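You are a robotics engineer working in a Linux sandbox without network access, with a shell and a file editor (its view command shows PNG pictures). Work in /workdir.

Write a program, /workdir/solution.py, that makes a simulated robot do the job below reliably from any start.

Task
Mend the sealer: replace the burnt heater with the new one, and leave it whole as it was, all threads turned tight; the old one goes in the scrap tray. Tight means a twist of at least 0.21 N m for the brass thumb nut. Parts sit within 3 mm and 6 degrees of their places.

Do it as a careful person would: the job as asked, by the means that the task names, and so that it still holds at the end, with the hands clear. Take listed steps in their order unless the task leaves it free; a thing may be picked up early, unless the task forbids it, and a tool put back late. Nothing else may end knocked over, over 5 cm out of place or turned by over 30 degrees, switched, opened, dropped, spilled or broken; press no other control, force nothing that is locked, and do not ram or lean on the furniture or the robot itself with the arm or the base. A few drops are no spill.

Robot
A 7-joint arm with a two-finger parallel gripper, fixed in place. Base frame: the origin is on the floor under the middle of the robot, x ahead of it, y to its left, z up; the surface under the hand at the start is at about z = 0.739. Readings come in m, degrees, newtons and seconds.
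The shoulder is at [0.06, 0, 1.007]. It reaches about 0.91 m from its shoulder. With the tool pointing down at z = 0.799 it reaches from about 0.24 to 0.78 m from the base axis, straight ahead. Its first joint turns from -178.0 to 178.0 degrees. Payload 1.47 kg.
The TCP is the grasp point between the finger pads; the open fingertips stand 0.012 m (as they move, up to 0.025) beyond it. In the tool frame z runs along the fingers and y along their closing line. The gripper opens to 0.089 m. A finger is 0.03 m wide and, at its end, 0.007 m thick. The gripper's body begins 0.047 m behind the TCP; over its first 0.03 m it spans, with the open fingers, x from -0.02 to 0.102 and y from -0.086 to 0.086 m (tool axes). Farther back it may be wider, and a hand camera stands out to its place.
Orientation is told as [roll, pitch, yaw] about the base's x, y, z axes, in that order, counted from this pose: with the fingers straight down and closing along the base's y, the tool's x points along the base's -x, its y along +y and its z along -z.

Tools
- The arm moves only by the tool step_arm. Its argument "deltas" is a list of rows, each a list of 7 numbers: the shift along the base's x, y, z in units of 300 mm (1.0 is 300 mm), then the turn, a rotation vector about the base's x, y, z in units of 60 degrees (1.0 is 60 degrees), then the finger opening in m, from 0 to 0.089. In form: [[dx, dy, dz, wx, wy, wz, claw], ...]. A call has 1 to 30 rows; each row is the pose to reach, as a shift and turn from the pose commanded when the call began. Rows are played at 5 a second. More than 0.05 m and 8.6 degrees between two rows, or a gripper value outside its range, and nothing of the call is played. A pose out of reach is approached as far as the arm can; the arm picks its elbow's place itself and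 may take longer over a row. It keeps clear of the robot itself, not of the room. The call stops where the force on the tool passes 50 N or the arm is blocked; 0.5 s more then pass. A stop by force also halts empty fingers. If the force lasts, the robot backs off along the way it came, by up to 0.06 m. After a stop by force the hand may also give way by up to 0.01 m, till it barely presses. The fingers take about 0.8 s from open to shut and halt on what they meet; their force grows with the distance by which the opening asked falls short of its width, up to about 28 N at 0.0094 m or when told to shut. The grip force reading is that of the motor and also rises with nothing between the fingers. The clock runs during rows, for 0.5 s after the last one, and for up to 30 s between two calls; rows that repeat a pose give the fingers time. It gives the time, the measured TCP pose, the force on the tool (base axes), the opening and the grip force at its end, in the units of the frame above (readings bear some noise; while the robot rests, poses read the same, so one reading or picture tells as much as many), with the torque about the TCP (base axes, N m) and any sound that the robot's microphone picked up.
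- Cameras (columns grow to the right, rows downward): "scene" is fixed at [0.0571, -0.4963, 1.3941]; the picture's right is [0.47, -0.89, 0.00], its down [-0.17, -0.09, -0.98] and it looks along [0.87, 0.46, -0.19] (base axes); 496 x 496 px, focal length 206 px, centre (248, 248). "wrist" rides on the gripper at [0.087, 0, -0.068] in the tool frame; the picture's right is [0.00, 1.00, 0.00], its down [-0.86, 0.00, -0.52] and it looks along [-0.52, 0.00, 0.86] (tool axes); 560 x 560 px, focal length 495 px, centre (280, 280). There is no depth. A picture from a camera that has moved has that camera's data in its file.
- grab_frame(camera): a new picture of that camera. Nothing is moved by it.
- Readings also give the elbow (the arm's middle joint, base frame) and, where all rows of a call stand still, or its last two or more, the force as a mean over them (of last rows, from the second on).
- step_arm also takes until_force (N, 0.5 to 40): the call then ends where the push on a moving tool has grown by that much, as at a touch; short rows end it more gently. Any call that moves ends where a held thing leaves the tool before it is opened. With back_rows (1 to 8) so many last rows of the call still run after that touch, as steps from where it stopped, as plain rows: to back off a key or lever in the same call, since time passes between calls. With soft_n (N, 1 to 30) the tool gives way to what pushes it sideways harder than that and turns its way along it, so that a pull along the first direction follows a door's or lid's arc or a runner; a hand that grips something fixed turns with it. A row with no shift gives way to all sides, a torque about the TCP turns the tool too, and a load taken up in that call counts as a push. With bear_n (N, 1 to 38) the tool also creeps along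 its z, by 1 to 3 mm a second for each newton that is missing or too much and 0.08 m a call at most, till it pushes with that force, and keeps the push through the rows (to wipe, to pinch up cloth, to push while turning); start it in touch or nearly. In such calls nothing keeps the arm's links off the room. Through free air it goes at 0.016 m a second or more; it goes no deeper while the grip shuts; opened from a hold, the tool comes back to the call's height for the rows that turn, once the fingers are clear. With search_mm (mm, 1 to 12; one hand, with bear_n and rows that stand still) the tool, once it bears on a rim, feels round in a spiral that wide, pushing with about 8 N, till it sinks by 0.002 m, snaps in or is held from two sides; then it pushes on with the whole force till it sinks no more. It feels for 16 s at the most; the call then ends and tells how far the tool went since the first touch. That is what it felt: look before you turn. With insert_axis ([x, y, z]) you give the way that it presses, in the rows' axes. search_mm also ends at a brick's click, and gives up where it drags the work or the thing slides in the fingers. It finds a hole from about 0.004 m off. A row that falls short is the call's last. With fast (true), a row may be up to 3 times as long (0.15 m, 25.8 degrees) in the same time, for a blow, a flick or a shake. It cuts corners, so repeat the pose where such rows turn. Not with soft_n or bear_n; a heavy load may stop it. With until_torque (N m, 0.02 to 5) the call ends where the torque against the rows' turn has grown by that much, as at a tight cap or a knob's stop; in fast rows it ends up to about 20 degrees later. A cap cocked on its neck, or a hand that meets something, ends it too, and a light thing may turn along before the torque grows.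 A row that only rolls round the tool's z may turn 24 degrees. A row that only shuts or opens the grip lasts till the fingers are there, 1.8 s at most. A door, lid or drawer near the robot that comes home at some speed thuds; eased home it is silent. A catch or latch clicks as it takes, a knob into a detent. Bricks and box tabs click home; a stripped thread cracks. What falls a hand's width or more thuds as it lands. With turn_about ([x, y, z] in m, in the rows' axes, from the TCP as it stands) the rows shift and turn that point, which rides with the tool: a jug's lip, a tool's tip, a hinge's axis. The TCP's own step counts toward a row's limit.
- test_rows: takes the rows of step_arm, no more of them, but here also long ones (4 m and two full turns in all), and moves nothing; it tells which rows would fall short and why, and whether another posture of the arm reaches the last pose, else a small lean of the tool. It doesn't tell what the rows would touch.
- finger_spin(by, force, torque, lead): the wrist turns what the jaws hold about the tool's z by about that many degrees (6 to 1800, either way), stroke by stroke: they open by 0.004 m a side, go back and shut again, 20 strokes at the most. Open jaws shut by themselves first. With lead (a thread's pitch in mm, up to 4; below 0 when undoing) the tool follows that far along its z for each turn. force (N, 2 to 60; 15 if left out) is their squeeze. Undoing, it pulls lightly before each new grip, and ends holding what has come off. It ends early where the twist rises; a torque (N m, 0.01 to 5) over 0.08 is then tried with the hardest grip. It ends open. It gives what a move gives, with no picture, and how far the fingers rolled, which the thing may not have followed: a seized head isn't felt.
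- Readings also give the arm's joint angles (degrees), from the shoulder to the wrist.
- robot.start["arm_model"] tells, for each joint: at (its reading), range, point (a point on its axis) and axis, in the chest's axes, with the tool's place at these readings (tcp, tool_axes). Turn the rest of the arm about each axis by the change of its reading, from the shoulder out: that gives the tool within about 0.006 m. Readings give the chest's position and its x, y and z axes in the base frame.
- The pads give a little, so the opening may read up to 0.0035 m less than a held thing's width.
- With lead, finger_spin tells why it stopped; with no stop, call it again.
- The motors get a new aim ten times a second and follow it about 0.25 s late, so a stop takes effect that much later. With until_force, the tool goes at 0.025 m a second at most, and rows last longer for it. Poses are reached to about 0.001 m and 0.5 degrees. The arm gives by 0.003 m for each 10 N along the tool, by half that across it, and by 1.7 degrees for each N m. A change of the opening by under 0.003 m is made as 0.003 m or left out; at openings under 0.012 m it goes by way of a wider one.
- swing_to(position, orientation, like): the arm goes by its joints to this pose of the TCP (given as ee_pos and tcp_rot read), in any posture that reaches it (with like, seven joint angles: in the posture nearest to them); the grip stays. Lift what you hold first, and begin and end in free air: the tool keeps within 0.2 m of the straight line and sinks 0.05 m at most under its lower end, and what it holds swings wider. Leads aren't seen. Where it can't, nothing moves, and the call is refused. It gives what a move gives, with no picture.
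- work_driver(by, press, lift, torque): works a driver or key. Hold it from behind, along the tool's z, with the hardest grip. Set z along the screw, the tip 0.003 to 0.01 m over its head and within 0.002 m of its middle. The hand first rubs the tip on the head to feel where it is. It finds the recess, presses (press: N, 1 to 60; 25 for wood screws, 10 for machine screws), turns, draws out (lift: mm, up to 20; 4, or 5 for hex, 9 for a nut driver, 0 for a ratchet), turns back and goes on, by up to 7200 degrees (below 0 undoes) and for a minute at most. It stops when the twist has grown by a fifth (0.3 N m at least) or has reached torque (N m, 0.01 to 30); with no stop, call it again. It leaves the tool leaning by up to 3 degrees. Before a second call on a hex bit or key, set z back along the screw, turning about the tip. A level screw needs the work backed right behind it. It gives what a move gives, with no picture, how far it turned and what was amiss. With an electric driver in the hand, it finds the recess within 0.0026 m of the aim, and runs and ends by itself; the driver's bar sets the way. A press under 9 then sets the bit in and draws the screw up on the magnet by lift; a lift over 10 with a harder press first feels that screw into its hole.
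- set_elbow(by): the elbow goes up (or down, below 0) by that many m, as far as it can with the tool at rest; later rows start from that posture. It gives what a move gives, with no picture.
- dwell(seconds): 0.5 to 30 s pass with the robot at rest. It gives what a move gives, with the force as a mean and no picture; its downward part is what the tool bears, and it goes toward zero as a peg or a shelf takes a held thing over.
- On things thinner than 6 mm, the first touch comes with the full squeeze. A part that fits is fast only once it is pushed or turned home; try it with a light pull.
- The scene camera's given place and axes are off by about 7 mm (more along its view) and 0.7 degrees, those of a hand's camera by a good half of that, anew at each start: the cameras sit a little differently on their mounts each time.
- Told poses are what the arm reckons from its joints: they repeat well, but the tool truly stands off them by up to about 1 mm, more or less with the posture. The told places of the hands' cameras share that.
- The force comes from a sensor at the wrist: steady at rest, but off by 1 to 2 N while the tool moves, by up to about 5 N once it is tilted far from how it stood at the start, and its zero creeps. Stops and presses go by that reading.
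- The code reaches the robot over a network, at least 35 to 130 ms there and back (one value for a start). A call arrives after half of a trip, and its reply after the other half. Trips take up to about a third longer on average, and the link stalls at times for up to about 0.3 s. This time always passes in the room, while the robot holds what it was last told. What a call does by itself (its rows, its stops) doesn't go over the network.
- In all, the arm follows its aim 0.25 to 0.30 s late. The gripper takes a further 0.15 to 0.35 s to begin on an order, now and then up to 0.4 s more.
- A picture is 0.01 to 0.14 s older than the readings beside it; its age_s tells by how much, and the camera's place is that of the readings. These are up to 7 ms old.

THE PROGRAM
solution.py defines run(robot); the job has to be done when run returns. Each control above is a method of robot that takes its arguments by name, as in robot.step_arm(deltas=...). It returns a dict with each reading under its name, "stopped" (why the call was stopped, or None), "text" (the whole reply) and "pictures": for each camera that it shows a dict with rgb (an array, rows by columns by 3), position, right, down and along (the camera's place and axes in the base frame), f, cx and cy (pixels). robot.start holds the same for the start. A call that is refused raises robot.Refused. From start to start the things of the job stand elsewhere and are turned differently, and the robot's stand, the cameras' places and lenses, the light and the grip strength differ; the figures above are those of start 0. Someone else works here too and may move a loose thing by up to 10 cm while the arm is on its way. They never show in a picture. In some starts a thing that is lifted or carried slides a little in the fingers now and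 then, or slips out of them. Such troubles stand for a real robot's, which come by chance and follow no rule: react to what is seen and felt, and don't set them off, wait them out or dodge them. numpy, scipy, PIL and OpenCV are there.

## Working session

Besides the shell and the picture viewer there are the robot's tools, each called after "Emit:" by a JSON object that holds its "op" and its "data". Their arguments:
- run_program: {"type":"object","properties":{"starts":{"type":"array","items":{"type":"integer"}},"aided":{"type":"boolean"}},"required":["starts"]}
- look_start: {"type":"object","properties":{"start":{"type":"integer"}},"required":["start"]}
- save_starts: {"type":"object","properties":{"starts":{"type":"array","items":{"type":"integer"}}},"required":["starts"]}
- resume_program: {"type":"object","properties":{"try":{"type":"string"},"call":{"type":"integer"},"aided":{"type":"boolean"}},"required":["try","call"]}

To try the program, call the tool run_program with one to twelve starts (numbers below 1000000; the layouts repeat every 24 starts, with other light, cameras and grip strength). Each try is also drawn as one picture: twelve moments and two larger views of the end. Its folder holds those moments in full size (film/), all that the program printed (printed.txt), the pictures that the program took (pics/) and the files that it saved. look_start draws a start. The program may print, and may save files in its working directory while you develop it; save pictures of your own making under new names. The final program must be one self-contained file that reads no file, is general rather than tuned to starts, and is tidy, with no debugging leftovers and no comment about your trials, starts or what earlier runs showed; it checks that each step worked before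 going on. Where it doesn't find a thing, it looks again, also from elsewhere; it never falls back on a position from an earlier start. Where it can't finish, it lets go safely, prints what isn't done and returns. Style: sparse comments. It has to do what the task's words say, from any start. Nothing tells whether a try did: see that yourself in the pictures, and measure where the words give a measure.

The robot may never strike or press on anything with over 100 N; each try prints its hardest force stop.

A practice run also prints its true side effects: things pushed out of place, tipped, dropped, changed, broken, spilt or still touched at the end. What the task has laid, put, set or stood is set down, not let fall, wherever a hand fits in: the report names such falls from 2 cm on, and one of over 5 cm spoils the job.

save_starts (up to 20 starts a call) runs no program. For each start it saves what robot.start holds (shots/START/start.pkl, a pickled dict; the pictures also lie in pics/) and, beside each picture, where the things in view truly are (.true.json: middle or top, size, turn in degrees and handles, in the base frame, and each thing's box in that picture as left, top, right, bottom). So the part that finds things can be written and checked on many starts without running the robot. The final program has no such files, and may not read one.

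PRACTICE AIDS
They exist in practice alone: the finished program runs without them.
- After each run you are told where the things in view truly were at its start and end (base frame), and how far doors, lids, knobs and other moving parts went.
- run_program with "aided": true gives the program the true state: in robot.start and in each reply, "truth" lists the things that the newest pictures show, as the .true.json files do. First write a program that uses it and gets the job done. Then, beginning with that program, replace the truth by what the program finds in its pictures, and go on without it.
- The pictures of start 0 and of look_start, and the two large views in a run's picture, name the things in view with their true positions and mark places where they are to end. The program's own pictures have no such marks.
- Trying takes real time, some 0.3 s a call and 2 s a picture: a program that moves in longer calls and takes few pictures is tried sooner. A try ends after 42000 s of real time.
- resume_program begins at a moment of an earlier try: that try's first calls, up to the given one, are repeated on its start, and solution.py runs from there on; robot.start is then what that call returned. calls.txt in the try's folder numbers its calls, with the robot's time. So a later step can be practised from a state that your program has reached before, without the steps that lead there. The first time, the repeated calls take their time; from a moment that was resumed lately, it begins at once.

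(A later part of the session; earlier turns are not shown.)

```bash
cd /workdir && wc -l src/*.py && cat build.sh && cat src/f_hand.py
```

```text
   88 src/a_head.py
  267 src/b_view.py
  138 src/c_arm.py
  221 src/d_parts.py
  257 src/e_place.py
  443 src/f_hand.py
  214 src/g_job.py
   78 src/z_dev.py
 1706 total
#!/bin/sh
# build.sh [final]
cd /workdir
if [ "$1" = final ]; then cat src/[a-y]_*.py > solution.py; else cat src/*.py > solution.py; fi
python3 -c "import ast;ast.parse(open('solution.py').read());exec(open('solution.py').read())"


LEANS = (0, 6, 12, 18, 25, 32, 40, 48)
SEAT_LEANS = LEANS[:4]
STEEP, TIPPING = 60, 30
ABOVE_SEALER = 0.178
PITCH, THREAD = 0.00125, 0.0075
SNUG_TWIST, LEAST_TWIST, FINAL_TWIST = 0.15, 0.28, 0.34
# A nut is set on at this turn from its first pose, give or take whole facets, so as to seat without catching.
NUT_START, FACET = 33, 30


class Handler(Workplace):
    """Picks, carries, fits and turns parts."""

    def close_on(self, part, tolerance=0.003):
        arm = self.arm
        arm.jaws(0.0)
        if abs(arm.gap - part.kind.width) > tolerance:
            raise part.missed("was not gripped")
        self.hold = Hold(part, arm)

    def let_go(self, slack):
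        width, self.hold = self.hold.width, None
        self.arm.jaws(width + slack)

    def rise(self, height):
        arm = self.arm
        top = max(arm.aim[2], self.sealer.origin[2] + height)
        arm.travel(*drawn_into_reach(at_height(arm.aim, top), arm.aim_axes), step=0.015, rest=1)

    def reach_down(self, part, tcp, axes):
        arm = self.arm
        above = max(part.pin_top, part.place[2]) if part.fitted else part.place[2]
        arm.claw = part.kind.width + 0.016
        arm.travel(tcp + UP * (above - part.place[2] + 0.025), axes, step=0.03, rest=1)
        if arm.move(tcp, step=0.004, until_force=6):
            raise part.missed("left no room for the fingers")

    def hover_over_seat(self, part):
        self.arm.claw = OPEN
        tcp = at_height(part.seat, self.sealer.origin[2] + ABOVE_SEALER + 0.007)
        self.go_over(*leaned_into_reach(tcp, hand_axes(part.seat_yaw)))

    def locate(self, part, rounds=3):
        """Find a loose part; one that lies askew, or where a pick has failed, is first laid out properly."""
        tried = []
        for views in self.search(part):
            seen = self.recognise(part, views)
            awkward = rounds and part.kind is not TRAY and (not seen or is_near(part.place, part.false_leads))
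            if awkward and self.lay_out(part, views, seen, tried):
                return self.locate(part, rounds - 1)
            if seen:
                return
        part.false_leads = []
        raise Failure(f"the {part.name} was not found")

    def lay_out(self, part, views, seen, tried):
        """Deal with a part that lies in another pose; tells whether it has to be looked for anew."""
        if part.kind is BRIDGE:
            edge = Part(part.name, EDGEWAYS, seat_yaw=part.seat_yaw, fitted=False)
            on_edge = self.recognise(edge, views)
            if on_edge or seen and not self.best_grasp(part, {0: 0.0}):
                part.disturbed(edge.place if on_edge else part.place)
                self.drag(edge if on_edge else part)
                return True
        elif not part.kind.upright:
            upturned = Part(part.name, UPTURNED_WHEEL, fitted=False)
            if part.kind is WHEEL and self.recognise(upturned, views) > max(seen, WHEEL.plain) + 0.25:
                part.kind = UPTURNED_WHEEL
                part.disturbed(upturned.place)
                return True
            for place in [part.place] if seen else [place for view in views for place, _ in self.patches(part, view)]:
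                pose = not is_near(place, tried) and self.inspect(part, place)
                tried.append(place)
                if pose:
                    part.disturbed(place)
                    self.lay_flat(part, *pose)
                    return True
        if seen:
            part.disturbed(part.place)
            self.feel_down(*self.plan_grasp(part, {0: 0.0}), part.kind.width + 0.02)
            self.close_on(part, 0.009)
            self.arm.travel(self.arm.aim + UP * 0.03, step=0.015)
            self.lay_aside()
        return seen

    def feel_down(self, tcp, axes, opening):
        arm = self.arm
        arm.claw = min(opening, OPEN)
        self.go_over(tcp + UP * 0.05, axes)
        if arm.move(tcp, step=0.003, until_force=5):
            arm.travel(arm.aim + UP * 0.002)

    def drag(self, bar):
        """Bear on the bridge with the shut fingers and draw it sideways: off its edge, and toward more room."""
        arm, obstacles = self.arm, self.obstacles(bar)

        def room(shift):
            body = body_points(bar.kind, bar.place + shift, bar.yaw)
            reach = 0.3 - abs(np.hypot(*(bar.place + shift)[:2]) - 0.53)
            return min(cKDTree(obstacles).query(body)[0].min(), self.bench.margin(body).min(), reach / 2)

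        shift = max((heading(bar.yaw + side) * 0.05 for side in (-90, 90)), key=room)
        options = []
        for yaw, lean in lattice(range(0, 360, 15), (-12, *LEANS)):
            axes = hand_axes(yaw, lean)
            tcp = bar.place - axes @ [-0.015 * np.sign(lean), 0, tip_length(0)]
            if self.best_pose([Option(0.0, tcp + shift, axes)], 0.0, obstacles):
                options.append(Option(abs(lean) / 15, tcp, axes))
        best = self.best_pose(options, 0.0, obstacles, 0.05)
        if not best:
            raise Failure(f"the hand cannot get at the {bar.name}")
        self.feel_down(best.tcp - UP * 0.004, best.axes, 0.0)
        arm.move(arm.aim + shift, step=0.002, bear_n=6)
        arm.aim = arm.tcp
        arm.travel(arm.aim + UP * 0.05, step=0.02)

    def find_again(self, part):
        """Find a part that slipped or was moved: on its pin if it was lost near it, else on the bench."""
        part.kind = part.kind.upright or part.kind
        if part.place is not None and is_near(part.place, [part.seat], 0.1):
            self.hover_over_seat(part)
            heights = np.arange(0, part.pin_top + part.kind.size[2] - part.seat[2], 0.007)
            part.fitted = (self.sight_on_pin(part, self.arm.look(), heights, 0.4)
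                           or part.kind is BRIDGE and self.sight_perched(part))
        if not part.fitted:
            self.locate(part)

    def pull(self, rise, step, force):
        """Lift with no more than this force; tells whether the part came along."""
        arm = self.arm
        top = at_height(arm.aim, arm.tcp[2] + rise)
        return not arm.move(top, step=step, until_force=force) and arm.tcp[2] > top[2] - 0.003

    def draw_off(self, part):
        for force in (18, 32):
            if self.pull(part.pin_top + part.kind.size[2] + 0.006 - self.held_place()[2], 0.003, force):
                part.fitted = False
                return
            if not self.still_held():
                break
        raise part.missed("did not come off")

    def lift_off(self, part):
        """Take a part off its pin; a bridge that hangs high is gripped deeper, and kept whichever way it rolls."""
        self.hover_over_seat(part)
        hanging = part.kind is BRIDGE and not part.seated
        if hanging:
            part.place = at_height(part.place, max(part.seat[2], part.place[2] - 0.008))
        self.reach_down(part, *grasp_pose(part.kind, part.place, part.yaw if hanging else part.seat_yaw, 0))
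        self.close_on(part, 0.02 if hanging else 0.003)
        self.draw_off(part)

    def still_held(self):
        return self.arm.gap > self.hold.width - 0.005

    def has_slid(self, tolerance):
        place = self.held_place()
        found = find_part(self.arm.look(), self.held.kind, place, 0.012)
        return not found or np.linalg.norm(found[0].place - place) > tolerance

    def check_hold(self, tolerance):
        part = self.held
        if self.has_slid(tolerance + 0.0005 * part.slides):
            part.slides += 1
            raise Failure(f"the {part.name} slid in the fingers")

    def set_down(self, option, slack=0.016):
        arm, part = self.arm, self.held
        self.go_over(option.tcp + UP * 0.04, option.axes)
        slid = self.has_slid(0.003)
        touched = arm.move(option.tcp + UP * (0.015 if slid else 0.005), step=0.005, until_force=5)
        if touched and not slid and self.still_held():
            self.fixtures.append(np.array([option.place - UP * part.kind.size[2]]))
            raise Failure(f"something is in the way of the {part.name}")
        touched = touched or arm.move(option.tcp - UP * 0.018, step=0.001, until_force=4)
        if not touched or not self.still_held():
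            raise Failure(f"the {part.name} was not set down")
        part.place, part.yaw = option.place, option.yaw
        self.let_go(slack)
        arm.travel(option.tcp + UP * 0.05, step=0.02)

    def free_places(self, part, obstacles):
        """Places on the bench with room for this part, each with a cost."""
        tree = cKDTree(obstacles[:, :2])
        for u, back in lattice(np.arange(-0.34, 0.35, 0.02), np.arange(-0.26, 0.01, 0.02)):
            place = self.sealer.at(u, back, part.kind.size[2])
            rim = np.vstack([body_points(part.kind, place, part.seat_yaw)[::3], place])
            room, edge = tree.query(rim[:, :2])[0].min(), self.bench.margin(rim).min()
            if room < 0.025 or edge < 0.02:
                continue
            cost = 5 * np.linalg.norm(place - part.seat) + 20 * max(0, np.hypot(*place[:2]) - 0.68)
            yield place, cost + 60 * max(0, 0.055 - room) + 20 * max(0, 0.14 - edge)

    def lay_aside(self):
        part, obstacles, options = self.held, self.obstacles(), []
        for place, cost in self.free_places(part, obstacles):
            for spin in (0,) if part.kind is BRIDGE else range(-135, 181, 45):
                tcp, axes = self.hold.pose(place, part.seat_yaw + spin)
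                twist = abs(wrap(hand_yaw(axes) - part.seat_yaw))
                options.append(Option(cost + twist / 100, tcp, axes, place, part.seat_yaw + spin))
        best = self.best_pose(options, OPEN, obstacles)
        if not best:
            raise Failure(f"there is no room for the {part.name}")
        self.set_down(best)

    def put_tilted(self, part, offset, height, leans, slack):
        """Lower a part, with its middle at this offset in the hand, onto a place with room for these leans."""
        arm, obstacles, options = self.arm, self.obstacles(part), []
        gap = arm.gap + 0.02
        for place, cost in sorted(self.free_places(part, obstacles), key=lambda free: free[1])[:120]:
            middle = place + UP * (height - part.kind.size[2])
            for yaw in azimuth(place) + np.array([-110, -80, 80, 110]):
                twist = abs(wrap(yaw - hand_yaw(arm.axes)))
                first, *later = [Option(cost + twist / 100, middle - axes @ offset, axes, middle, yaw)
                                 for axes in (hand_axes(yaw, lean) for lean in leans)]
                if all(self.best_pose([option], gap, obstacles) for option in later):
                    options.append(first)
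        best = self.best_pose(options, gap, obstacles)
        if not best:
            raise Failure(f"there is no room to turn the {part.name}")
        self.go_over(best.tcp + UP * 0.04, best.axes)
        part.place = best.place
        arm.travel(best.tcp + UP * 0.01, step=0.012, rest=1)
        if not arm.move(best.tcp - UP * 0.03, step=0.001, until_force=3):
            raise Failure(f"the {part.name} was not set down")
        part.lost = True
        self.let_go(slack)
        arm.travel(arm.aim + UP * 0.002)
        return best

    def tip_down(self, part, middle, lean):
        """Grip the part whose middle is between the fingers and put it down with the hand at this lean."""
        arm = self.arm
        arm.jaws(0.0)
        part.place = at_height(middle, self.sealer.origin[2] + part.kind.size[2])
        if arm.gap < 0.008:
            raise Failure(f"the {part.name} was not gripped")
        self.hold = Hold(part, arm)
        offset = (middle - arm.tcp) @ arm.axes * [1, 0, 1]
        arm.travel(arm.aim + UP * 0.03, step=0.015)
        self.put_tilted(part, offset, part.kind.size[0] / 2, [lean], 0.02)
        arm.travel(arm.aim + UP * 0.05, step=0.02)

    def lay_flat(self, part, middle, axis):
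        """Take a tilted part to a free place, and turn it as level as the grip allows."""
        options = []
        for spin in range(0, 360, 15):
            yaw, oblique = yaw_of(axis) + spin, spin % 90 > 0 and abs(axis[2]) < 0.97
            tilt = wrap(np.degrees(np.arctan2(axis @ heading(yaw), axis[2])) - 30, 180) + 30
            for lean in (-20, -10, *LEANS):
                last = np.clip(lean - tilt, -TIPPING, TIPPING)
                upright = (hand_axes(yaw, last) @ hand_axes(yaw, lean).T @ axis)[2]
                cost = abs(lean) / 30 + 12 * (1 - abs(upright)) + (upright < 0) + 18 * oblique
                for shift in (0 * UP, UP * 0.003, heading(yaw) * 0.007, heading(yaw) * -0.007):
                    pose = rim_pose(part.kind, middle + shift, yaw, lean)
                    options.append(Option(cost + 2 * shift.any(), *pose, lean=last))
        opening = part.kind.size[0] + 0.014
        best = self.best_pose(options, opening, self.obstacles(part), 0.05)
        if not best:
            raise Failure(f"the hand cannot get at the {part.name}")
        self.feel_down(best.tcp, best.axes, opening)
        self.tip_down(part, middle, best.lean)

    def turn_over(self):
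        """Right the held part: stand it on its rim, grip it anew and tip it onto its underside."""
        part = self.held
        disc = self.hold.offset - part.kind.disc * self.hold.axes[:, 2]
        stood = self.put_tilted(part, disc, part.kind.size[0] / 2, [STEEP - 90, TIPPING], 0.007)
        part.kind = part.kind.upright
        self.arm.travel(*rim_pose(part.kind, stood.place, stood.yaw, TIPPING), angle=6, rest=2)
        self.tip_down(part, stood.place, -TIPPING)
        self.locate(part)

    def best_grasp(self, part, leans):
        leans = {STEEP: 0.0} if part.kind.upright else leans
        yaws = part.yaw + np.arange(0, 360, 180 if part.kind.period == 180 else 15)
        options = [Option(abs(wrap(yaw - part.seat_yaw)) / 100 + leans.get(lean, 8 + lean / 15),
                          *grasp_pose(part.kind, part.place, yaw, lean)) for yaw in yaws for lean in {*LEANS, *leans}]
        return self.best_pose(options, part.kind.width + 0.016, self.obstacles(part), 0.06)

    def plan_grasp(self, part, leans):
        best = self.best_grasp(part, leans)
        if not best:
            raise part.missed("is out of the hand's reach")
        return best.tcp, best.axes

    def pick_up(self, part, leans):
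        arm = self.arm
        for _ in range(3):
            tcp, axes = self.plan_grasp(part, leans)
            arm.claw = OPEN
            self.go_over(tcp + UP * 0.06, axes)
            kind, place, yaw = part.kind, part.place, part.yaw
            self.sight(part, 0.04, kind.plain)
            if part.kind is kind and np.linalg.norm(part.place - place) < 0.004 and abs(part.yaw - yaw) < 5:
                break
        self.reach_down(part, tcp + part.place - place, turn(UP * (part.yaw - yaw)) @ axes)
        self.close_on(part)
        self.hold = None
        self.sight(part, 0.006, FAINT)
        self.hold = Hold(part, arm)
        arm.travel(arm.aim + UP * 0.03, step=0.015)

    def take(self, part, leans):
        """Get a part in hand with one of these leans (each with a cost), by way of the bench if need be."""
        for _ in range(5):
            if self.held is not part:
                if part.fitted:
                    self.lift_off(part)
                else:
                    self.pick_up(part, leans)
            wanted = [STEEP] if part.kind.upright else leans
            if all(abs(self.hold.lean - lean) > 2.5 for lean in wanted):
                self.lay_aside()
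            elif part.kind.upright:
                self.turn_over()
            else:
                return
        raise Failure(f"no grip on the {part.name} suits where it has to go")

    def slide_on(self, part, yaw, short=0.0):
        """Lower the held part over its shaft or stud, to its seat or that much short of it."""
        arm = self.arm
        tcp, axes = self.hold.pose(part.seat + UP * short, yaw)
        clear = tcp + UP * (part.pin_top + part.kind.size[2] - part.seat[2] - short + 0.014)
        self.go_over(clear, axes)
        self.check_hold(0.0013)
        arm.travel(clear - UP * 0.01, step=0.005)
        for force in (8, 12, 16):
            arm.move(at_height(arm.aim, tcp[2] - 0.005), step=0.0012, until_force=force)
            if not self.still_held():
                break
            if arm.tcp[2] < tcp[2] + 0.002:
                part.place, part.yaw, part.fitted = self.held_place(), yaw, True
                return
            arm.move(rest=2, bear_n=8, search_mm=3)
            arm.aim = arm.tcp
        arm.move(at_height(arm.aim, clear[2]), step=0.003, until_force=25)
        raise Failure(f"the {part.name} did not go on")

    def turning_range(self, nut):
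        """The least lean, and the widest range of hand yaws, with which this nut can be turned."""
        middle = azimuth(nut.seat) + 180
        spins = np.arange(-110, 111, 10)
        best = None
        for lean in SEAT_LEANS:
            free = []
            for spin in spins:
                tcp, axes = grasp_pose(NUT, nut.seat, middle + spin, lean)
                room = min(hand_clearance(tcp, axes, 0.04, self.leaflet)) if len(self.leaflet) else 1.0
                free.append(spare_reach(tcp + UP * 0.03, axes) > 0.006 and room > 0.012)
            labels, count = ndimage.label(free)
            if count:
                span = spins[labels == np.bincount(labels)[1:].argmax() + 1]
                if best is None or np.ptp(span) > best[2] - best[1]:
                    best = (lean, middle + span[0], middle + span[-1])
                if np.ptp(span) >= 100:
                    break
        if best is None or best[2] - best[1] < 40:
            raise Failure(f"the {nut.name} is out of reach")
        return best

    def yaw_at(self, nut, axes):
        """A hand's yaw, counted from the middle of the wrist's range."""
        middle = azimuth(nut.seat) + 180
        return middle + wrap(hand_yaw(axes) - middle)

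    def stroke(self, nut, lean, end, rise=0.0, pace=None, **options):
        """Turn the hand about the stud to this yaw while the nut rises that far."""
        arm = self.arm
        pace = pace or (8.0 if lean else 20.0)
        start = self.yaw_at(nut, arm.aim_axes)
        place = at_height(nut.seat, nut.place[2])
        steps = np.linspace(0, 1, int(abs(end - start) / pace) + 2)
        poses = [grasp_pose(NUT, place + UP * rise * t, start + (end - start) * t, lean) for t in steps]
        stopped = arm.follow(poses, fast=pace > 8.5, **options)
        if self.hold:
            turned = self.yaw_at(nut, arm.aim_axes) - start
            nut.place, nut.yaw = place + UP * (rise and rise * turned / (end - start)), nut.yaw + turned
        return stopped

    def regrip(self, nut, lean, yaw):
        """Take a new grip at this yaw; gives the twist that the empty hand reads there."""
        self.let_go(0.009)
        if self.stroke(nut, lean, yaw):
            raise Failure(f"the hand met something at the {nut.name}")
        idle_twist = self.twist_on(nut)
        self.close_on(nut)
        return idle_twist

    def twist_on(self, nut):
        arm = self.arm
        return (arm.torque + np.cross(arm.tcp - nut.seat, arm.force))[2]

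    def grip_on_stud(self, nut, lean, yaw):
        tcp, axes = grasp_pose(NUT, nut.place, yaw, lean)
        self.go_over(tcp + UP * 0.03, axes)
        self.reach_down(nut, tcp, axes)
        self.close_on(nut)

    def unscrew(self, nut):
        lean, low, high = self.turning_range(nut)
        self.grip_on_stud(nut, lean, low)
        self.stroke(nut, lean, low + 20, pace=4)
        for _ in range(int(12 * 360 / (high - low))):
            left = nut.seat[2] + THREAD + 0.0005 - nut.place[2]
            self.stroke(nut, lean, high, min(PITCH * (high - low) / 360, left))
            if nut.place[2] > nut.seat[2] + THREAD and self.pull(0.009, 0.001, 6):
                return self.draw_off(nut)
            self.regrip(nut, lean, low)
        raise nut.missed("did not come off")

    def screw_down(self, nut, lean, low, high, degrees):
        """Run the held nut that far down its thread, slowly near the end; tells whether it got snug before."""
        end = nut.yaw - degrees
        for _ in range(int(degrees / (high - low)) + 4):
            start, height = self.yaw_at(nut, self.arm.aim_axes), nut.place[2] - nut.seat[2]
            angle = min(start - low, nut.yaw - end)
            drop = min(PITCH * angle / 360, height)
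            near = height - drop < 0.002
            pace, limit = (5, SNUG_TWIST) if near else (None, 2 * SNUG_TWIST)
            if self.stroke(nut, lean, start - angle, -drop, pace, until_torque=limit) and near:
                return True
            if nut.yaw < end + 10:
                break
            self.regrip(nut, lean, high)
        return False

    def tighten(self, nut, lean, start):
        """Turn on in small steps up to the final twist, or as far as the fingers can before they slip."""
        idle_twist = self.regrip(nut, lean, start)
        twists = []
        for yaw in start - np.arange(2, 41, 2):
            if self.stroke(nut, lean, yaw, pace=3):
                raise nut.missed("jolted the hand")
            twists.append(self.twist_on(nut) - idle_twist)
            if sum(twists[-3:]) / 3 > FINAL_TWIST:
                return True
            if len(twists) > 5 and np.mean(twists) < 0.08:
                return False
        return np.mean(sorted(twists)[-4:]) > LEAST_TWIST
```

```bash
cd /workdir && cat src/g_job.py
```

```text
class Repair(Handler):
    """The job's steps; each takes up from whatever state a failed try has left."""

    def __init__(self, robot):
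        super().__init__(robot)
        self.nuts, self.stack = [], []
        self.old = self.new = self.tray = None
        self.asides = cycle((0.0, 0.015, 0.03))

    def prepare(self):
        self.arm.claw, self.arm.mount[:] = OPEN, 0.0
        views = []
        for sweep in SWEEPS:
            views += self.sweep(*sweep)
            self.sealer = sealer = spot_sealer(views, BENCH_GUESS)
            if sealer:
                break
        else:
            raise Failure("the sealer was not found")
        side = self.burnt_side(self.measure_sealer(next(self.asides)))
        self.bench = BenchMap(views, sealer)
        self.leaflet = self.bench.leaflet(sealer.yaw)
        self.fixtures = [sealer_points(sealer), self.leaflet]
        yaw = sealer.yaw + 90 * side
        studs, shafts = (sealer.at(height=top)[2] for top in (STUD_TOP, BRIDGE_TOP))
        self.nuts = [Part(f"{name} thumb nut", NUT, sealer.at(u, 0, NUT_TOP), sealer.yaw - 90, studs)
                     for name, u in (("left", STUD_U), ("right", -STUD_U))]
        self.stack = [Part("bridge", BRIDGE, sealer.at(0, 0, BRIDGE_TOP), yaw, studs),
                      Part("collar", COLLAR, sealer.at(side * SHAFT_U, 0, 0.111), yaw, shafts),
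                      Part("wheel", WHEEL, sealer.at(side * SHAFT_U, 0, 0.099), yaw, shafts)]
        self.old = Part("burnt heater", BURNT, sealer.at(side * SHAFT_U, 0, 0.072), yaw, shafts)
        self.new = Part("new heater", HEATER, self.old.seat, yaw, shafts, fitted=False)
        self.tray = Part("scrap tray", TRAY, fitted=False)
        self.parts = self.nuts + self.stack + [self.old, self.new, self.tray]
        for part in (self.new, self.tray):
            if not self.recognise(part, views):
                self.locate(part)

    def burnt_side(self, front):
        reds = []
        for side in (-1, 1):
            wall = circle(0.0275, 36)[0][22:33] + [side * SHAFT_U, 0.0, 0.055]
            reds.append(is_red(front.sample(self.sealer.points(wall))[0]).mean())
        if max(reds) < 0.5 or min(reds) > 0.25:
            raise Failure("the burnt heater could not be told from the sound one")
        return -1 if reds[0] < reds[1] else 1

    def take_stock(self, part):
        if self.hold:
            self.lay_aside()
        if part.lost:
            self.find_again(part)

    def remove(self, part):
        self.take_stock(part)
        if part.fitted and part.kind is NUT:
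            self.unscrew(part)
        elif part.fitted:
            self.lift_off(part)
        if self.hold:
            self.lay_aside()

    def tray_pose(self, pose_for):
        middle = self.tray.place + UP * (TRAY_FLOOR - TRAY.size[2] + BURNT.size[2])
        places = [middle - heading(azimuth(middle)) * nearer + UP * higher
                  for higher, nearer in lattice((0.0, 0.005, 0.009), (0.0, 0.005, 0.009))]
        options = [Option(index / 3 + abs(wrap(yaw - self.old.seat_yaw)) / 400, *pose_for(place, yaw), place, yaw)
                   for index, place in enumerate(places) for yaw in self.tray.yaw + np.arange(0, 360, 10)]
        return self.best_pose(options, BURNT.width + 0.007, self.obstacles(self.old), 0.05)

    def in_tray(self):
        offset = (self.old.place - self.tray.place) @ turn(UP * self.tray.yaw)
        return not self.hold and abs(offset[0]) < 0.032 and abs(offset[1]) < 0.022

    def scrap(self, old):
        self.take_stock(old)
        self.locate(self.tray)
        if self.in_tray():
            return
        poses = {lean: self.tray_pose(lambda place, yaw: grasp_pose(BURNT, place, yaw, lean)) for lean in LEANS}
        costs = {lean: pose.cost + lean / 30 for lean, pose in poses.items() if pose}
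        if not costs:
            self.remove(old)
            raise Failure("the scrap tray is out of reach")
        least = min(costs.values())
        self.take(old, {lean: cost - least for lean, cost in costs.items() if cost < least + 2})
        best = self.tray_pose(self.hold.pose)
        if best:
            self.go_over(*drawn_into_reach(best.tcp + UP * 0.12, best.axes))
            self.sight(self.tray, 0.008, FAINT)
            best = self.tray_pose(self.hold.pose)
        if not best:
            raise Failure("the hand cannot get at the scrap tray")
        self.go_over(best.tcp + UP * 0.04, best.axes)
        self.check_hold(0.003)
        self.set_down(best, slack=0.007)
        views = self.look_at(self.tray.place, 0.3)
        old.lost = True
        if not (self.recognise(self.tray, views) and self.recognise(old, views) and self.in_tray()):
            raise Failure("the burnt heater was not seen in the tray")

    def check_seated(self, part):
        self.rise(ABOVE_SEALER)
        self.arm.jaws(OPEN)
        part.lost = True
        if not self.sight_on_pin(part, self.arm.look(), (0.0,), FAINT) or not part.seated:
            raise Failure(f"the {part.name} was not seen on its seat")

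    def fit(self, part):
        self.take_stock(part)
        if part.seated:
            return
        self.take(part, {lean: lean / 15 for lean in SEAT_LEANS})
        yaws = part.seat_yaw + np.arange(0, 360, 60 if part.kind is WHEEL else 360)
        yaw = min(yaws, key=lambda yaw: abs(wrap(hand_yaw(self.hold.pose(part.seat, yaw)[1]) - part.seat_yaw)))
        self.slide_on(part, yaw)
        self.let_go(0.014)
        self.check_seated(part)

    def screw_on(self, nut):
        """Run a nut down to an eighth of a turn short of the bridge, which one nut alone would tilt."""
        lean, low, high = self.turning_range(nut)
        self.take_stock(nut)
        if nut.seated:
            return
        self.remove(nut)
        self.take(nut, {lean: 0.0})
        yaw = nut.seat_yaw + NUT_START
        yaw += (high - self.yaw_at(nut, self.hold.pose(nut.seat, yaw)[1])) // FACET * FACET
        self.slide_on(nut, yaw, THREAD)
        nut.place = nut.place - UP * 0.0006
        self.screw_down(nut, lean, low, high, 360 * THREAD / PITCH - 45)
        self.let_go(0.014)
        self.check_seated(nut)

    def turn_tight(self, nut):
        lean, low, high = self.turning_range(nut)
        self.screw_on(nut)
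        nut.place = nut.seat
        self.grip_on_stud(nut, lean, high)
        if not (self.screw_down(nut, lean, low, high, 1080) and self.tighten(nut, lean, (low + high) / 2 + 20)):
            raise nut.missed("did not get tight")
        self.let_go(0.014)
        self.check_seated(nut)

    def back_off(self):
        """After a failure: let go of what is fast, note what was lost, and get the hand clear."""
        arm, part = self.arm, self.held
        arm.move()
        if part and not self.still_held():
            part.place, part.lost, self.hold = self.held_place(), True, None
        elif part and part.fitted:
            self.hold = None
        if not self.hold and arm.claw < arm.gap - 0.003:
            arm.jaws(arm.gap + 0.01)
        if self.sealer:
            top = max(arm.aim[2], self.sealer.origin[2] + (0.08 if self.hold else ABOVE_SEALER))
            arm.move(*drawn_into_reach(at_height(arm.aim, top), arm.aim_axes), step=0.015)
        arm.raise_elbow()

    def attempt(self, step, *parts, tries=8):
        for left in reversed(range(tries)):
            try:
                return step(*parts)
            except (Failure, self.arm.robot.Refused) as trouble:
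                self.back_off()
                if not left:
                    raise Failure(str(trouble)) from trouble
                print(f"Trying again: {trouble}")

    def steps(self):
        return ([(f"take off the {part.name}", self.remove, part) for part in self.nuts + self.stack]
                + [("put the burnt heater in the scrap tray", self.scrap, self.old)]
                + [(f"fit the {part.name}", self.fit, part) for part in [self.new] + self.stack[::-1]]
                + [(f"screw on the {nut.name}", self.screw_on, nut) for nut in self.nuts]
                + [(f"turn the {nut.name} tight", self.turn_tight, nut) for nut in self.nuts[::-1]]
                + [(f"check that the {self.nuts[1].name} has stayed tight", self.turn_tight, self.nuts[1])])

    def withdraw(self):
        arm = self.arm
        if self.hold:
            try:
                self.lay_aside()
            except (Failure, arm.robot.Refused):
                arm.move(at_height(arm.aim, self.sealer.origin[2]), step=0.004, until_force=4)
                self.hold = None
                self.back_off()
        if self.bench:
            self.stand_clear()


def run(robot):
    job = Repair(robot)
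    undone = ["replace the heater"]
    try:
        job.attempt(job.prepare, tries=3)
        undone = [name for name, _, _ in job.steps()]
        for name, step, part in job.steps():
            try:
                job.attempt(step, part)
                undone.remove(name)
            except Failure as trouble:
                if part is not job.old or part.fitted or job.hold:
                    raise
                print(f"Going on although {trouble}.")
    except (Failure, robot.Refused) as trouble:
        print(f"Stopped because {trouble}.")
    print(f"Not done: {'; '.join(undone)}." if undone else "The sealer is mended.")
    try:
        job.withdraw()
    except (Failure, robot.Refused) as trouble:
        print(f"The hand was not withdrawn: {trouble}")
```

```bash
cd /workdir && cat src/e_place.py && cat harness/drop4.py harness/resume.py
```

```text
# Distance and height from the shoulder, the hand's lean and the directions, for each sweep over the bench.
SWEEPS = [(0.61, 0.26, 34, range(-82, 63, 24)), (0.52, 0.27, 18, range(-96, 97, 24)),
          (0.6, 0.2, 48, range(-84, 85, 24))]
CAMERA, GAZE = np.array([0.087, 0.0, -0.068]), np.array([-0.52, 0.0, 0.86])
FAINT = 0.25

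Option = namedtuple("Option", "cost tcp axes place yaw lean", defaults=(None, None, None))


class Workplace:
    """What is known of the bench, and how to look and move about it."""

    def __init__(self, robot):
        self.arm = Arm(robot)
        self.sealer = self.bench = self.hold = None
        self.leaflet = np.zeros((0, 3))
        self.fixtures, self.parts = [], []

    @property
    def held(self):
        return self.hold and self.hold.part

    def held_place(self):
        return self.arm.tcp + self.arm.axes @ self.hold.offset

    def obstacles(self, without=None):
        loose = [body_points(part.kind, part.place, part.yaw) for part in self.parts
                 if not (part.fitted or part.lost) and part not in (without, self.held)]
        return np.concatenate(self.fixtures + loose)

    def best_pose(self, options, gap, obstacles, rise=0.04):
        """The cheapest option that is in reach and leaves the hand room, or None."""
        best = None
        for option in sorted(options, key=lambda option: option.cost):
            cost, tcp, axes = option[:3]
            if best and cost >= best.cost:
                break
            reach = min(spare_reach(tcp, axes), spare_reach(tcp + UP * rise, axes))
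            roll = abs(wrist_roll(tcp, axes))
            wrist_too_low = axes[2, 2] > -0.6 and not 45 < roll < 115
            if reach < 0.005 or np.hypot(*tcp[:2]) < 0.26 or roll > 165 or wrist_too_low:
                continue
            fingers, body = hand_clearance(tcp, axes, gap, obstacles)
            if fingers < 0.001 or body < 0.004:
                continue
            cost += 400 * max(0, 0.008 - fingers) + 150 * max(0, 0.025 - body)
            cost += 150 * max(0, 0.02 - reach) + max(0, roll - 130) / 25
            if not best or cost < best.cost:
                best = option._replace(cost=cost)
        return best

    def room_at(self, tcp, axes, obstacles):
        gap = max(self.arm.gap, self.arm.claw)
        room = min(hand_clearance(tcp, axes, gap, obstacles))
        if self.hold:
            size = np.array(self.held.kind.size)
            local = (obstacles - tcp - axes @ self.hold.offset) @ axes @ self.hold.axes + UP * size[2] / 2
            room = min(room, np.linalg.norm((np.abs(local) - size / 2).clip(0), axis=1).min())
        if len(self.leaflet):
            room = min(room, min(hand_clearance(tcp, axes, gap, self.leaflet)) - 0.015)
        return room

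    def go_over(self, tcp, axes):
        """Rise, cross above everything on the bench and come down to a pose in free air."""
        arm = self.arm
        if arm.wound_up:
            self.stand_clear()
        hang = 0.045 if self.hold and self.held.kind.size == WHEEL.size else 0.035
        low = max(arm.aim[2], tcp[2], self.sealer.origin[2] + 0.045 + hang)
        high = max(low, self.sealer.origin[2] + STUD_TOP + 0.012 + hang)
        obstacles = self.obstacles()
        best, best_room = None, -np.inf
        for height, inward in ((low, 0.0), (high, 0.0), (high, 0.07), (high, 0.15), (high + 0.05, 0.25)):
            ends = [(at_height(arm.aim, height), arm.aim_axes), (at_height(tcp, height), axes)]
            inner = [(point - heading(azimuth(point)) * np.clip(np.hypot(*point[:2]) - 0.5, 0, inward), turned)
                     for point, turned in ends] if inward else []
            stops = [(arm.aim, arm.aim_axes), ends[0], *inner, ends[1], (tcp, axes)]
            for index in (1, -2):
                stops[index] = drawn_into_reach(*stops[index])
            legs = [path_between(a, b) for a, b in zip(stops, stops[1:])]
            room = min(min(self.room_at(*pose, obstacles), 10 * spare_reach(*pose))
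                       for leg in legs[1:-1] for pose in leg)
            if room > best_room:
                best, best_room = legs, room
            if room > (0.03 if height < high else 0.009):
                break
        stopped = arm.follow([pose for leg in best for pose in leg + leg[-1:]])
        if stopped:
            raise Failure(f"a move was stopped ({stopped})")
        arm.raise_elbow()

    def stand_clear(self):
        """Draw the hand up and in, and unwind the shoulder there if it has turned itself round."""
        arm = self.arm
        direction = azimuth(arm.tcp)
        tcp, axes = SHOULDER + heading(direction) * 0.53 + UP * 0.08, hand_axes(direction + 180)
        arm.move(*drawn_into_reach(at_height(arm.aim, tcp[2]), arm.aim_axes))
        if arm.move(SHOULDER + heading(direction) * 0.47 + UP * 0.2, axes) or arm.wound_up:
            arm.raise_elbow()
            arm.swing(tcp, axes)

    def sweep(self, distance, height, lean, directions):
        arm, views = self.arm, []
        start = azimuth(arm.tcp)
        approach = self.go_over if self.bench else arm.swing
        approach(SHOULDER + heading(start) * 0.5 + UP * 0.24, hand_axes(start + 180, 20))
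        for direction in directions[::1 if start < np.mean(directions) else -1]:
            arm.swing(SHOULDER + heading(direction) * distance + UP * height, hand_axes(direction + 180, lean))
            arm.move()
            views.append(arm.look())
        return views

    def look_at(self, point, distance, spin=0, lean=30):
        """Pictures of a point from above: one, or none if the camera cannot get there."""
        direction, options = azimuth(point), []
        for slant in range(-30, 50, 5):
            axes = turn(heading(direction - 90) * slant) @ hand_axes(direction + 180 + spin, lean)
            tcp = point - axes @ (CAMERA + distance * GAZE)
            options.append(Option(abs(slant) / 10 + 40 * max(0, spare_reach(tcp, axes) - 0.22), tcp, axes))
        best = self.best_pose(options, OPEN, self.obstacles(), 0.0)
        if not best:
            return []
        self.arm.claw = OPEN
        self.go_over(best.tcp, best.axes)
        return [self.arm.look()]

    def note(self, part, sighting):
        part.place, part.lost = sighting.place, False
        if part.kind.period:
            part.yaw += wrap(sighting.yaw - part.yaw, part.kind.period)

    def sight(self, part, half, least):
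        """Correct a part's place by a new picture."""
        view = self.arm.look()
        if self.hold:
            view.cover[view.shade([body_points(self.held.kind, self.held_place(), 0.0)])] = View.HIDDEN
        found = find_part(view, part.kind, part.place, half)
        if not found or found[0].score < least:
            raise part.missed("is not where it was")
        self.note(part, found[0])
        boss = find_part(view, UPTURNED_NUT, part.place, 0.008) if part.kind is NUT else []
        if boss and boss[0].score > 0.41:
            part.kind, part.place = UPTURNED_NUT, boss[0].place

    def sight_on_pin(self, part, view, heights, least):
        """Look for a part on its shaft or stud, at about these heights above its seat."""
        sightings = []
        for height in heights:
            for found in find_part(view, part.kind, part.seat + UP * height, 0.006)[:1]:
                ray = found.place - view.eye
                place = view.eye + ray * ((part.seat - view.eye)[:2] @ ray[:2]) / (ray[:2] @ ray[:2])
                if found.score > least and np.linalg.norm((place - part.seat)[:2]) < 0.003:
                    sightings.append(found._replace(place=part.seat + UP * max(0.0, place[2] - part.seat[2])))
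        if sightings:
            self.note(part, max(sightings, key=lambda found: found.score))
        return bool(sightings)

    def sight_perched(self, part):
        """Look for a part that lies on the tips of the shafts or studs, off its holes."""
        sightings = [found for view in self.look_at(part.seat, 0.35) for tips in np.linspace(BRIDGE_TOP, STUD_TOP, 4)
                     for found in find_part(view, part.kind, self.sealer.at(height=tips + part.kind.size[2]), 0.04)
                     if found.score > 0.42]
        if sightings:
            self.note(part, max(sightings, key=lambda found: found.score))
        return bool(sightings)

    def recognise(self, part, views):
        """Take the likeliest sighting of a loose part in these pictures; gives its score, or 0."""
        others = [other.place for other in self.parts
                  if not (other.name == part.name or other.lost or part.kind is TRAY or other.kind is TRAY)]
        best, best_score = None, part.kind.plain
        for view in views:
            centre = view.ground(view.middle, self.sealer.origin[2] + part.kind.size[2])
            hidden = view.shade(self.fixtures)
            for found in find_part(view, part.kind, centre, 0.65 * np.linalg.norm(centre - view.eye)):
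                doubts = sum(is_near(found.place, [place]) for place in part.false_leads[-2:])
                column, row = view.project(found.place).astype(int).clip(0, len(hidden) - 1)
                unlikely = hidden[row, column] or self.bench.margin(found.place) < 0.01
                score = found.score - 0.1 * doubts - 0.4 * is_near(found.place, others) - 0.25 * unlikely
                if score > best_score:
                    best, best_score = found, score
        if best:
            self.note(part, best)
        return best_score if best else 0.0

    def search(self, part):
        """Sets of pictures in which a lost part may show, from ever farther off."""
        if part.place is not None:
            below = at_height(part.place, self.sealer.origin[2])
            for distance, spin in ((0.32, 0), (0.4, 70), (0.4, -70)):
                yield self.look_at(below, distance, spin)
        for sweep in SWEEPS:
            yield self.sweep(*sweep)

    def patches(self, part, view):
        """Patches that could be a round part in any pose, leaving out known things of a like colour."""
        known = [body_points(other.kind, other.place, other.yaw) for other in self.parts
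                 if not (other.lost or other is part or other.kind.colour is is_grey and part.kind is not WHEEL)]
        stack = np.concatenate([circle(0.03, 24)[0] + UP * BASE_TOP, circle(0.026, 24)[0] + UP * BRIDGE_TOP])
        known += [self.sealer.points(stack + [u, 0, 0]) for u in (-SHAFT_U, SHAFT_U)] + [self.leaflet]
        if part.kind is BURNT:
            known.append(self.sealer.points(rectangle(0.285, 0.108, 0.008)[0]))
        elif part.kind is WHEEL:
            known += self.fixtures
        found = find_patches(view, part.kind, self.sealer.origin[2] + 0.02, known)
        return [(place, pixels) for place, pixels in found if self.bench.margin(place) > 0.01]

    def inspect(self, part, place):
        """Middle and axis of a round part near this place, by looks from three sides; or None."""
        sights = []
        for spin, lean in ((-80, 5), (0, 30), (80, 5)):
            for view in self.look_at(place, 0.26, spin, lean):
                sights += [(view, pixels) for seen, pixels in self.patches(part, view)
                           if np.linalg.norm(seen - place) < 0.035][:1]
        return fit_solid(part.kind, sights, place, self.sealer.origin[2]) if len(sights) > 1 else None

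    def measure_sealer(self, aside):
        """Fix the sealer's pose and the camera's seat from close by; gives a picture of its front."""
        arm, sealer, views = self.arm, self.sealer, []
        left, right = hand_axes(sealer.yaw + 90), hand_axes(sealer.yaw - 90)

        def look_from(axes, *stands):
            for u, back, height in stands:
                arm.travel(*leaned_into_reach(sealer.at(u, back - aside, height), axes), rest=2)
                views.append(arm.look())
            if len(views) > 1 and calibrate(views, sealer, arm.mount) > 1.5:
                raise Failure("the sealer could not be measured")

        for middle in np.linspace(azimuth(arm.tcp), azimuth(sealer.origin), 3)[1:]:
            arm.swing(SHOULDER + heading(middle) * 0.55 + UP * 0.2, hand_axes(middle + 180, 20))
        look_from(turn(heading(sealer.yaw - 90) * 42) @ left, (-0.06, -0.16, 0.23))
        arm.swing(*leaned_into_reach(sealer.at(-0.04, -0.03, 0.27), left))
        look_from(left, (-0.055, -0.01, 0.27))
        look_from(left, (-STUD_U, 0, 0.185), (STUD_U, 0, 0.185))
        for axes in (left, right):
            arm.travel(*leaned_into_reach(sealer.at(0.04, -0.05, 0.27), axes))
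        look_from(right, (0.05, -0.01, 0.27), (STUD_U, 0, 0.185), (-STUD_U, 0, 0.185))
        self.feel_bridge(right)
        if calibrate(views[1:], sealer, arm.mount, height_known=True) > 1.0:
            raise Failure("the bridge was not felt where it was seen")
        return views[0]

    def feel_bridge(self, axes):
        """Take the sealer's height from a touch on its bridge."""
        arm, sealer = self.arm, self.sealer
        above = leaned_into_reach(sealer.at(0, 0, 0.185), axes)
        arm.claw = 0.0
        arm.travel(*above)
        arm.travel(sealer.at(0, 0, BRIDGE_TOP + tip_length(0) + 0.014), axes, step=0.02, rest=1)
        if not arm.move(arm.aim - UP * 0.028, step=0.0008, until_force=3):
            raise Failure("the bridge was not felt")
        sealer.origin[2] = arm.tcp[2] - tip_length(0) - BRIDGE_TOP - 0.0003
        arm.travel(*above)
        arm.claw = OPEN
        arm.travel(sealer.at(0, -0.06, 0.2), axes)

# ---- harness: let the bridge fall just off its studs ----
def _run(robot):
    job, part = _restore(robot, FOLDER, LOOK); arm, S = job.arm, job.sealer
    M = np.array([heading(S.yaw + 90), heading(S.yaw), UP])
    job.attempt(job.remove, part, tries=3); print('recovered')
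    for du, db, dyaw in CASES:
        job.attempt(lambda: (job.take_stock(part), job.take(part, {0: 0.0}),
            job.go_over(*job.hold.pose(S.at(du / 1000, db / 1000, .165), part.seat_yaw + dyaw))))
        arm.jaws(arm.gap + .012); robot.dwell(seconds=2); arm.jaws(0.0)
        ts = [t for cam in ('scene', 'wrist') for t in robot.grab_frame(camera=cam).get('truth') or [] if t['name'] == 'bearing bridge']
        print('DROP', du, db, dyaw, {(*np.round(M @ (t['centre'] - S.origin) * 1000).astype(int).tolist(), t['tilt'], round(wrap(t['yaw'] - S.yaw - 90, 180))) for t in ts})
        job.back_off()
        job.attempt(job.remove, part, tries=3)
    print('all recovered')

# ---- harness: rebuild the job's state from a run's saved looks ----
import glob as _glob
def _restore(robot, folder, n):
    job = Repair(robot); arm = job.arm
    d = pickle.load(open(f'{folder}/{n:04d}.pkl', 'rb'))
    arm.mount[:] = d['mount']
    S = Sealer(*d['sealer'])
    ds = [pickle.load(open(f, 'rb')) for f in sorted(_glob.glob(f'{folder}/0*.pkl'))[:7]]
    views = [View(e['pic'], e['pos'], e['rot'], e['gap'], arm.mount) for e in ds]
    job.sweep = lambda *a: views
    def measured(aside):
        job.sealer.origin[:] = S.origin; job.sealer.yaw = S.yaw; arm.mount[:] = d['mount']
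    job.measure_sealer = measured; job.burnt_side = lambda f: 1
    job.prepare(); del job.sweep
    for p in job.parts:
        p.place, p.yaw, p.fitted = d['parts'][p.name]; p.lost = p.name == d['part']
    arm.claw = arm.gap
    return job, [p for p in job.parts if p.lost][0]
def _run(robot):
    job, part = _restore(robot, FOLDER, LOOK)
    def get(part):
        job.take_stock(part); job.take(part, {0: 0.0}); job.lay_aside()
    job.attempt(get, part)
    _print('recovered')
```

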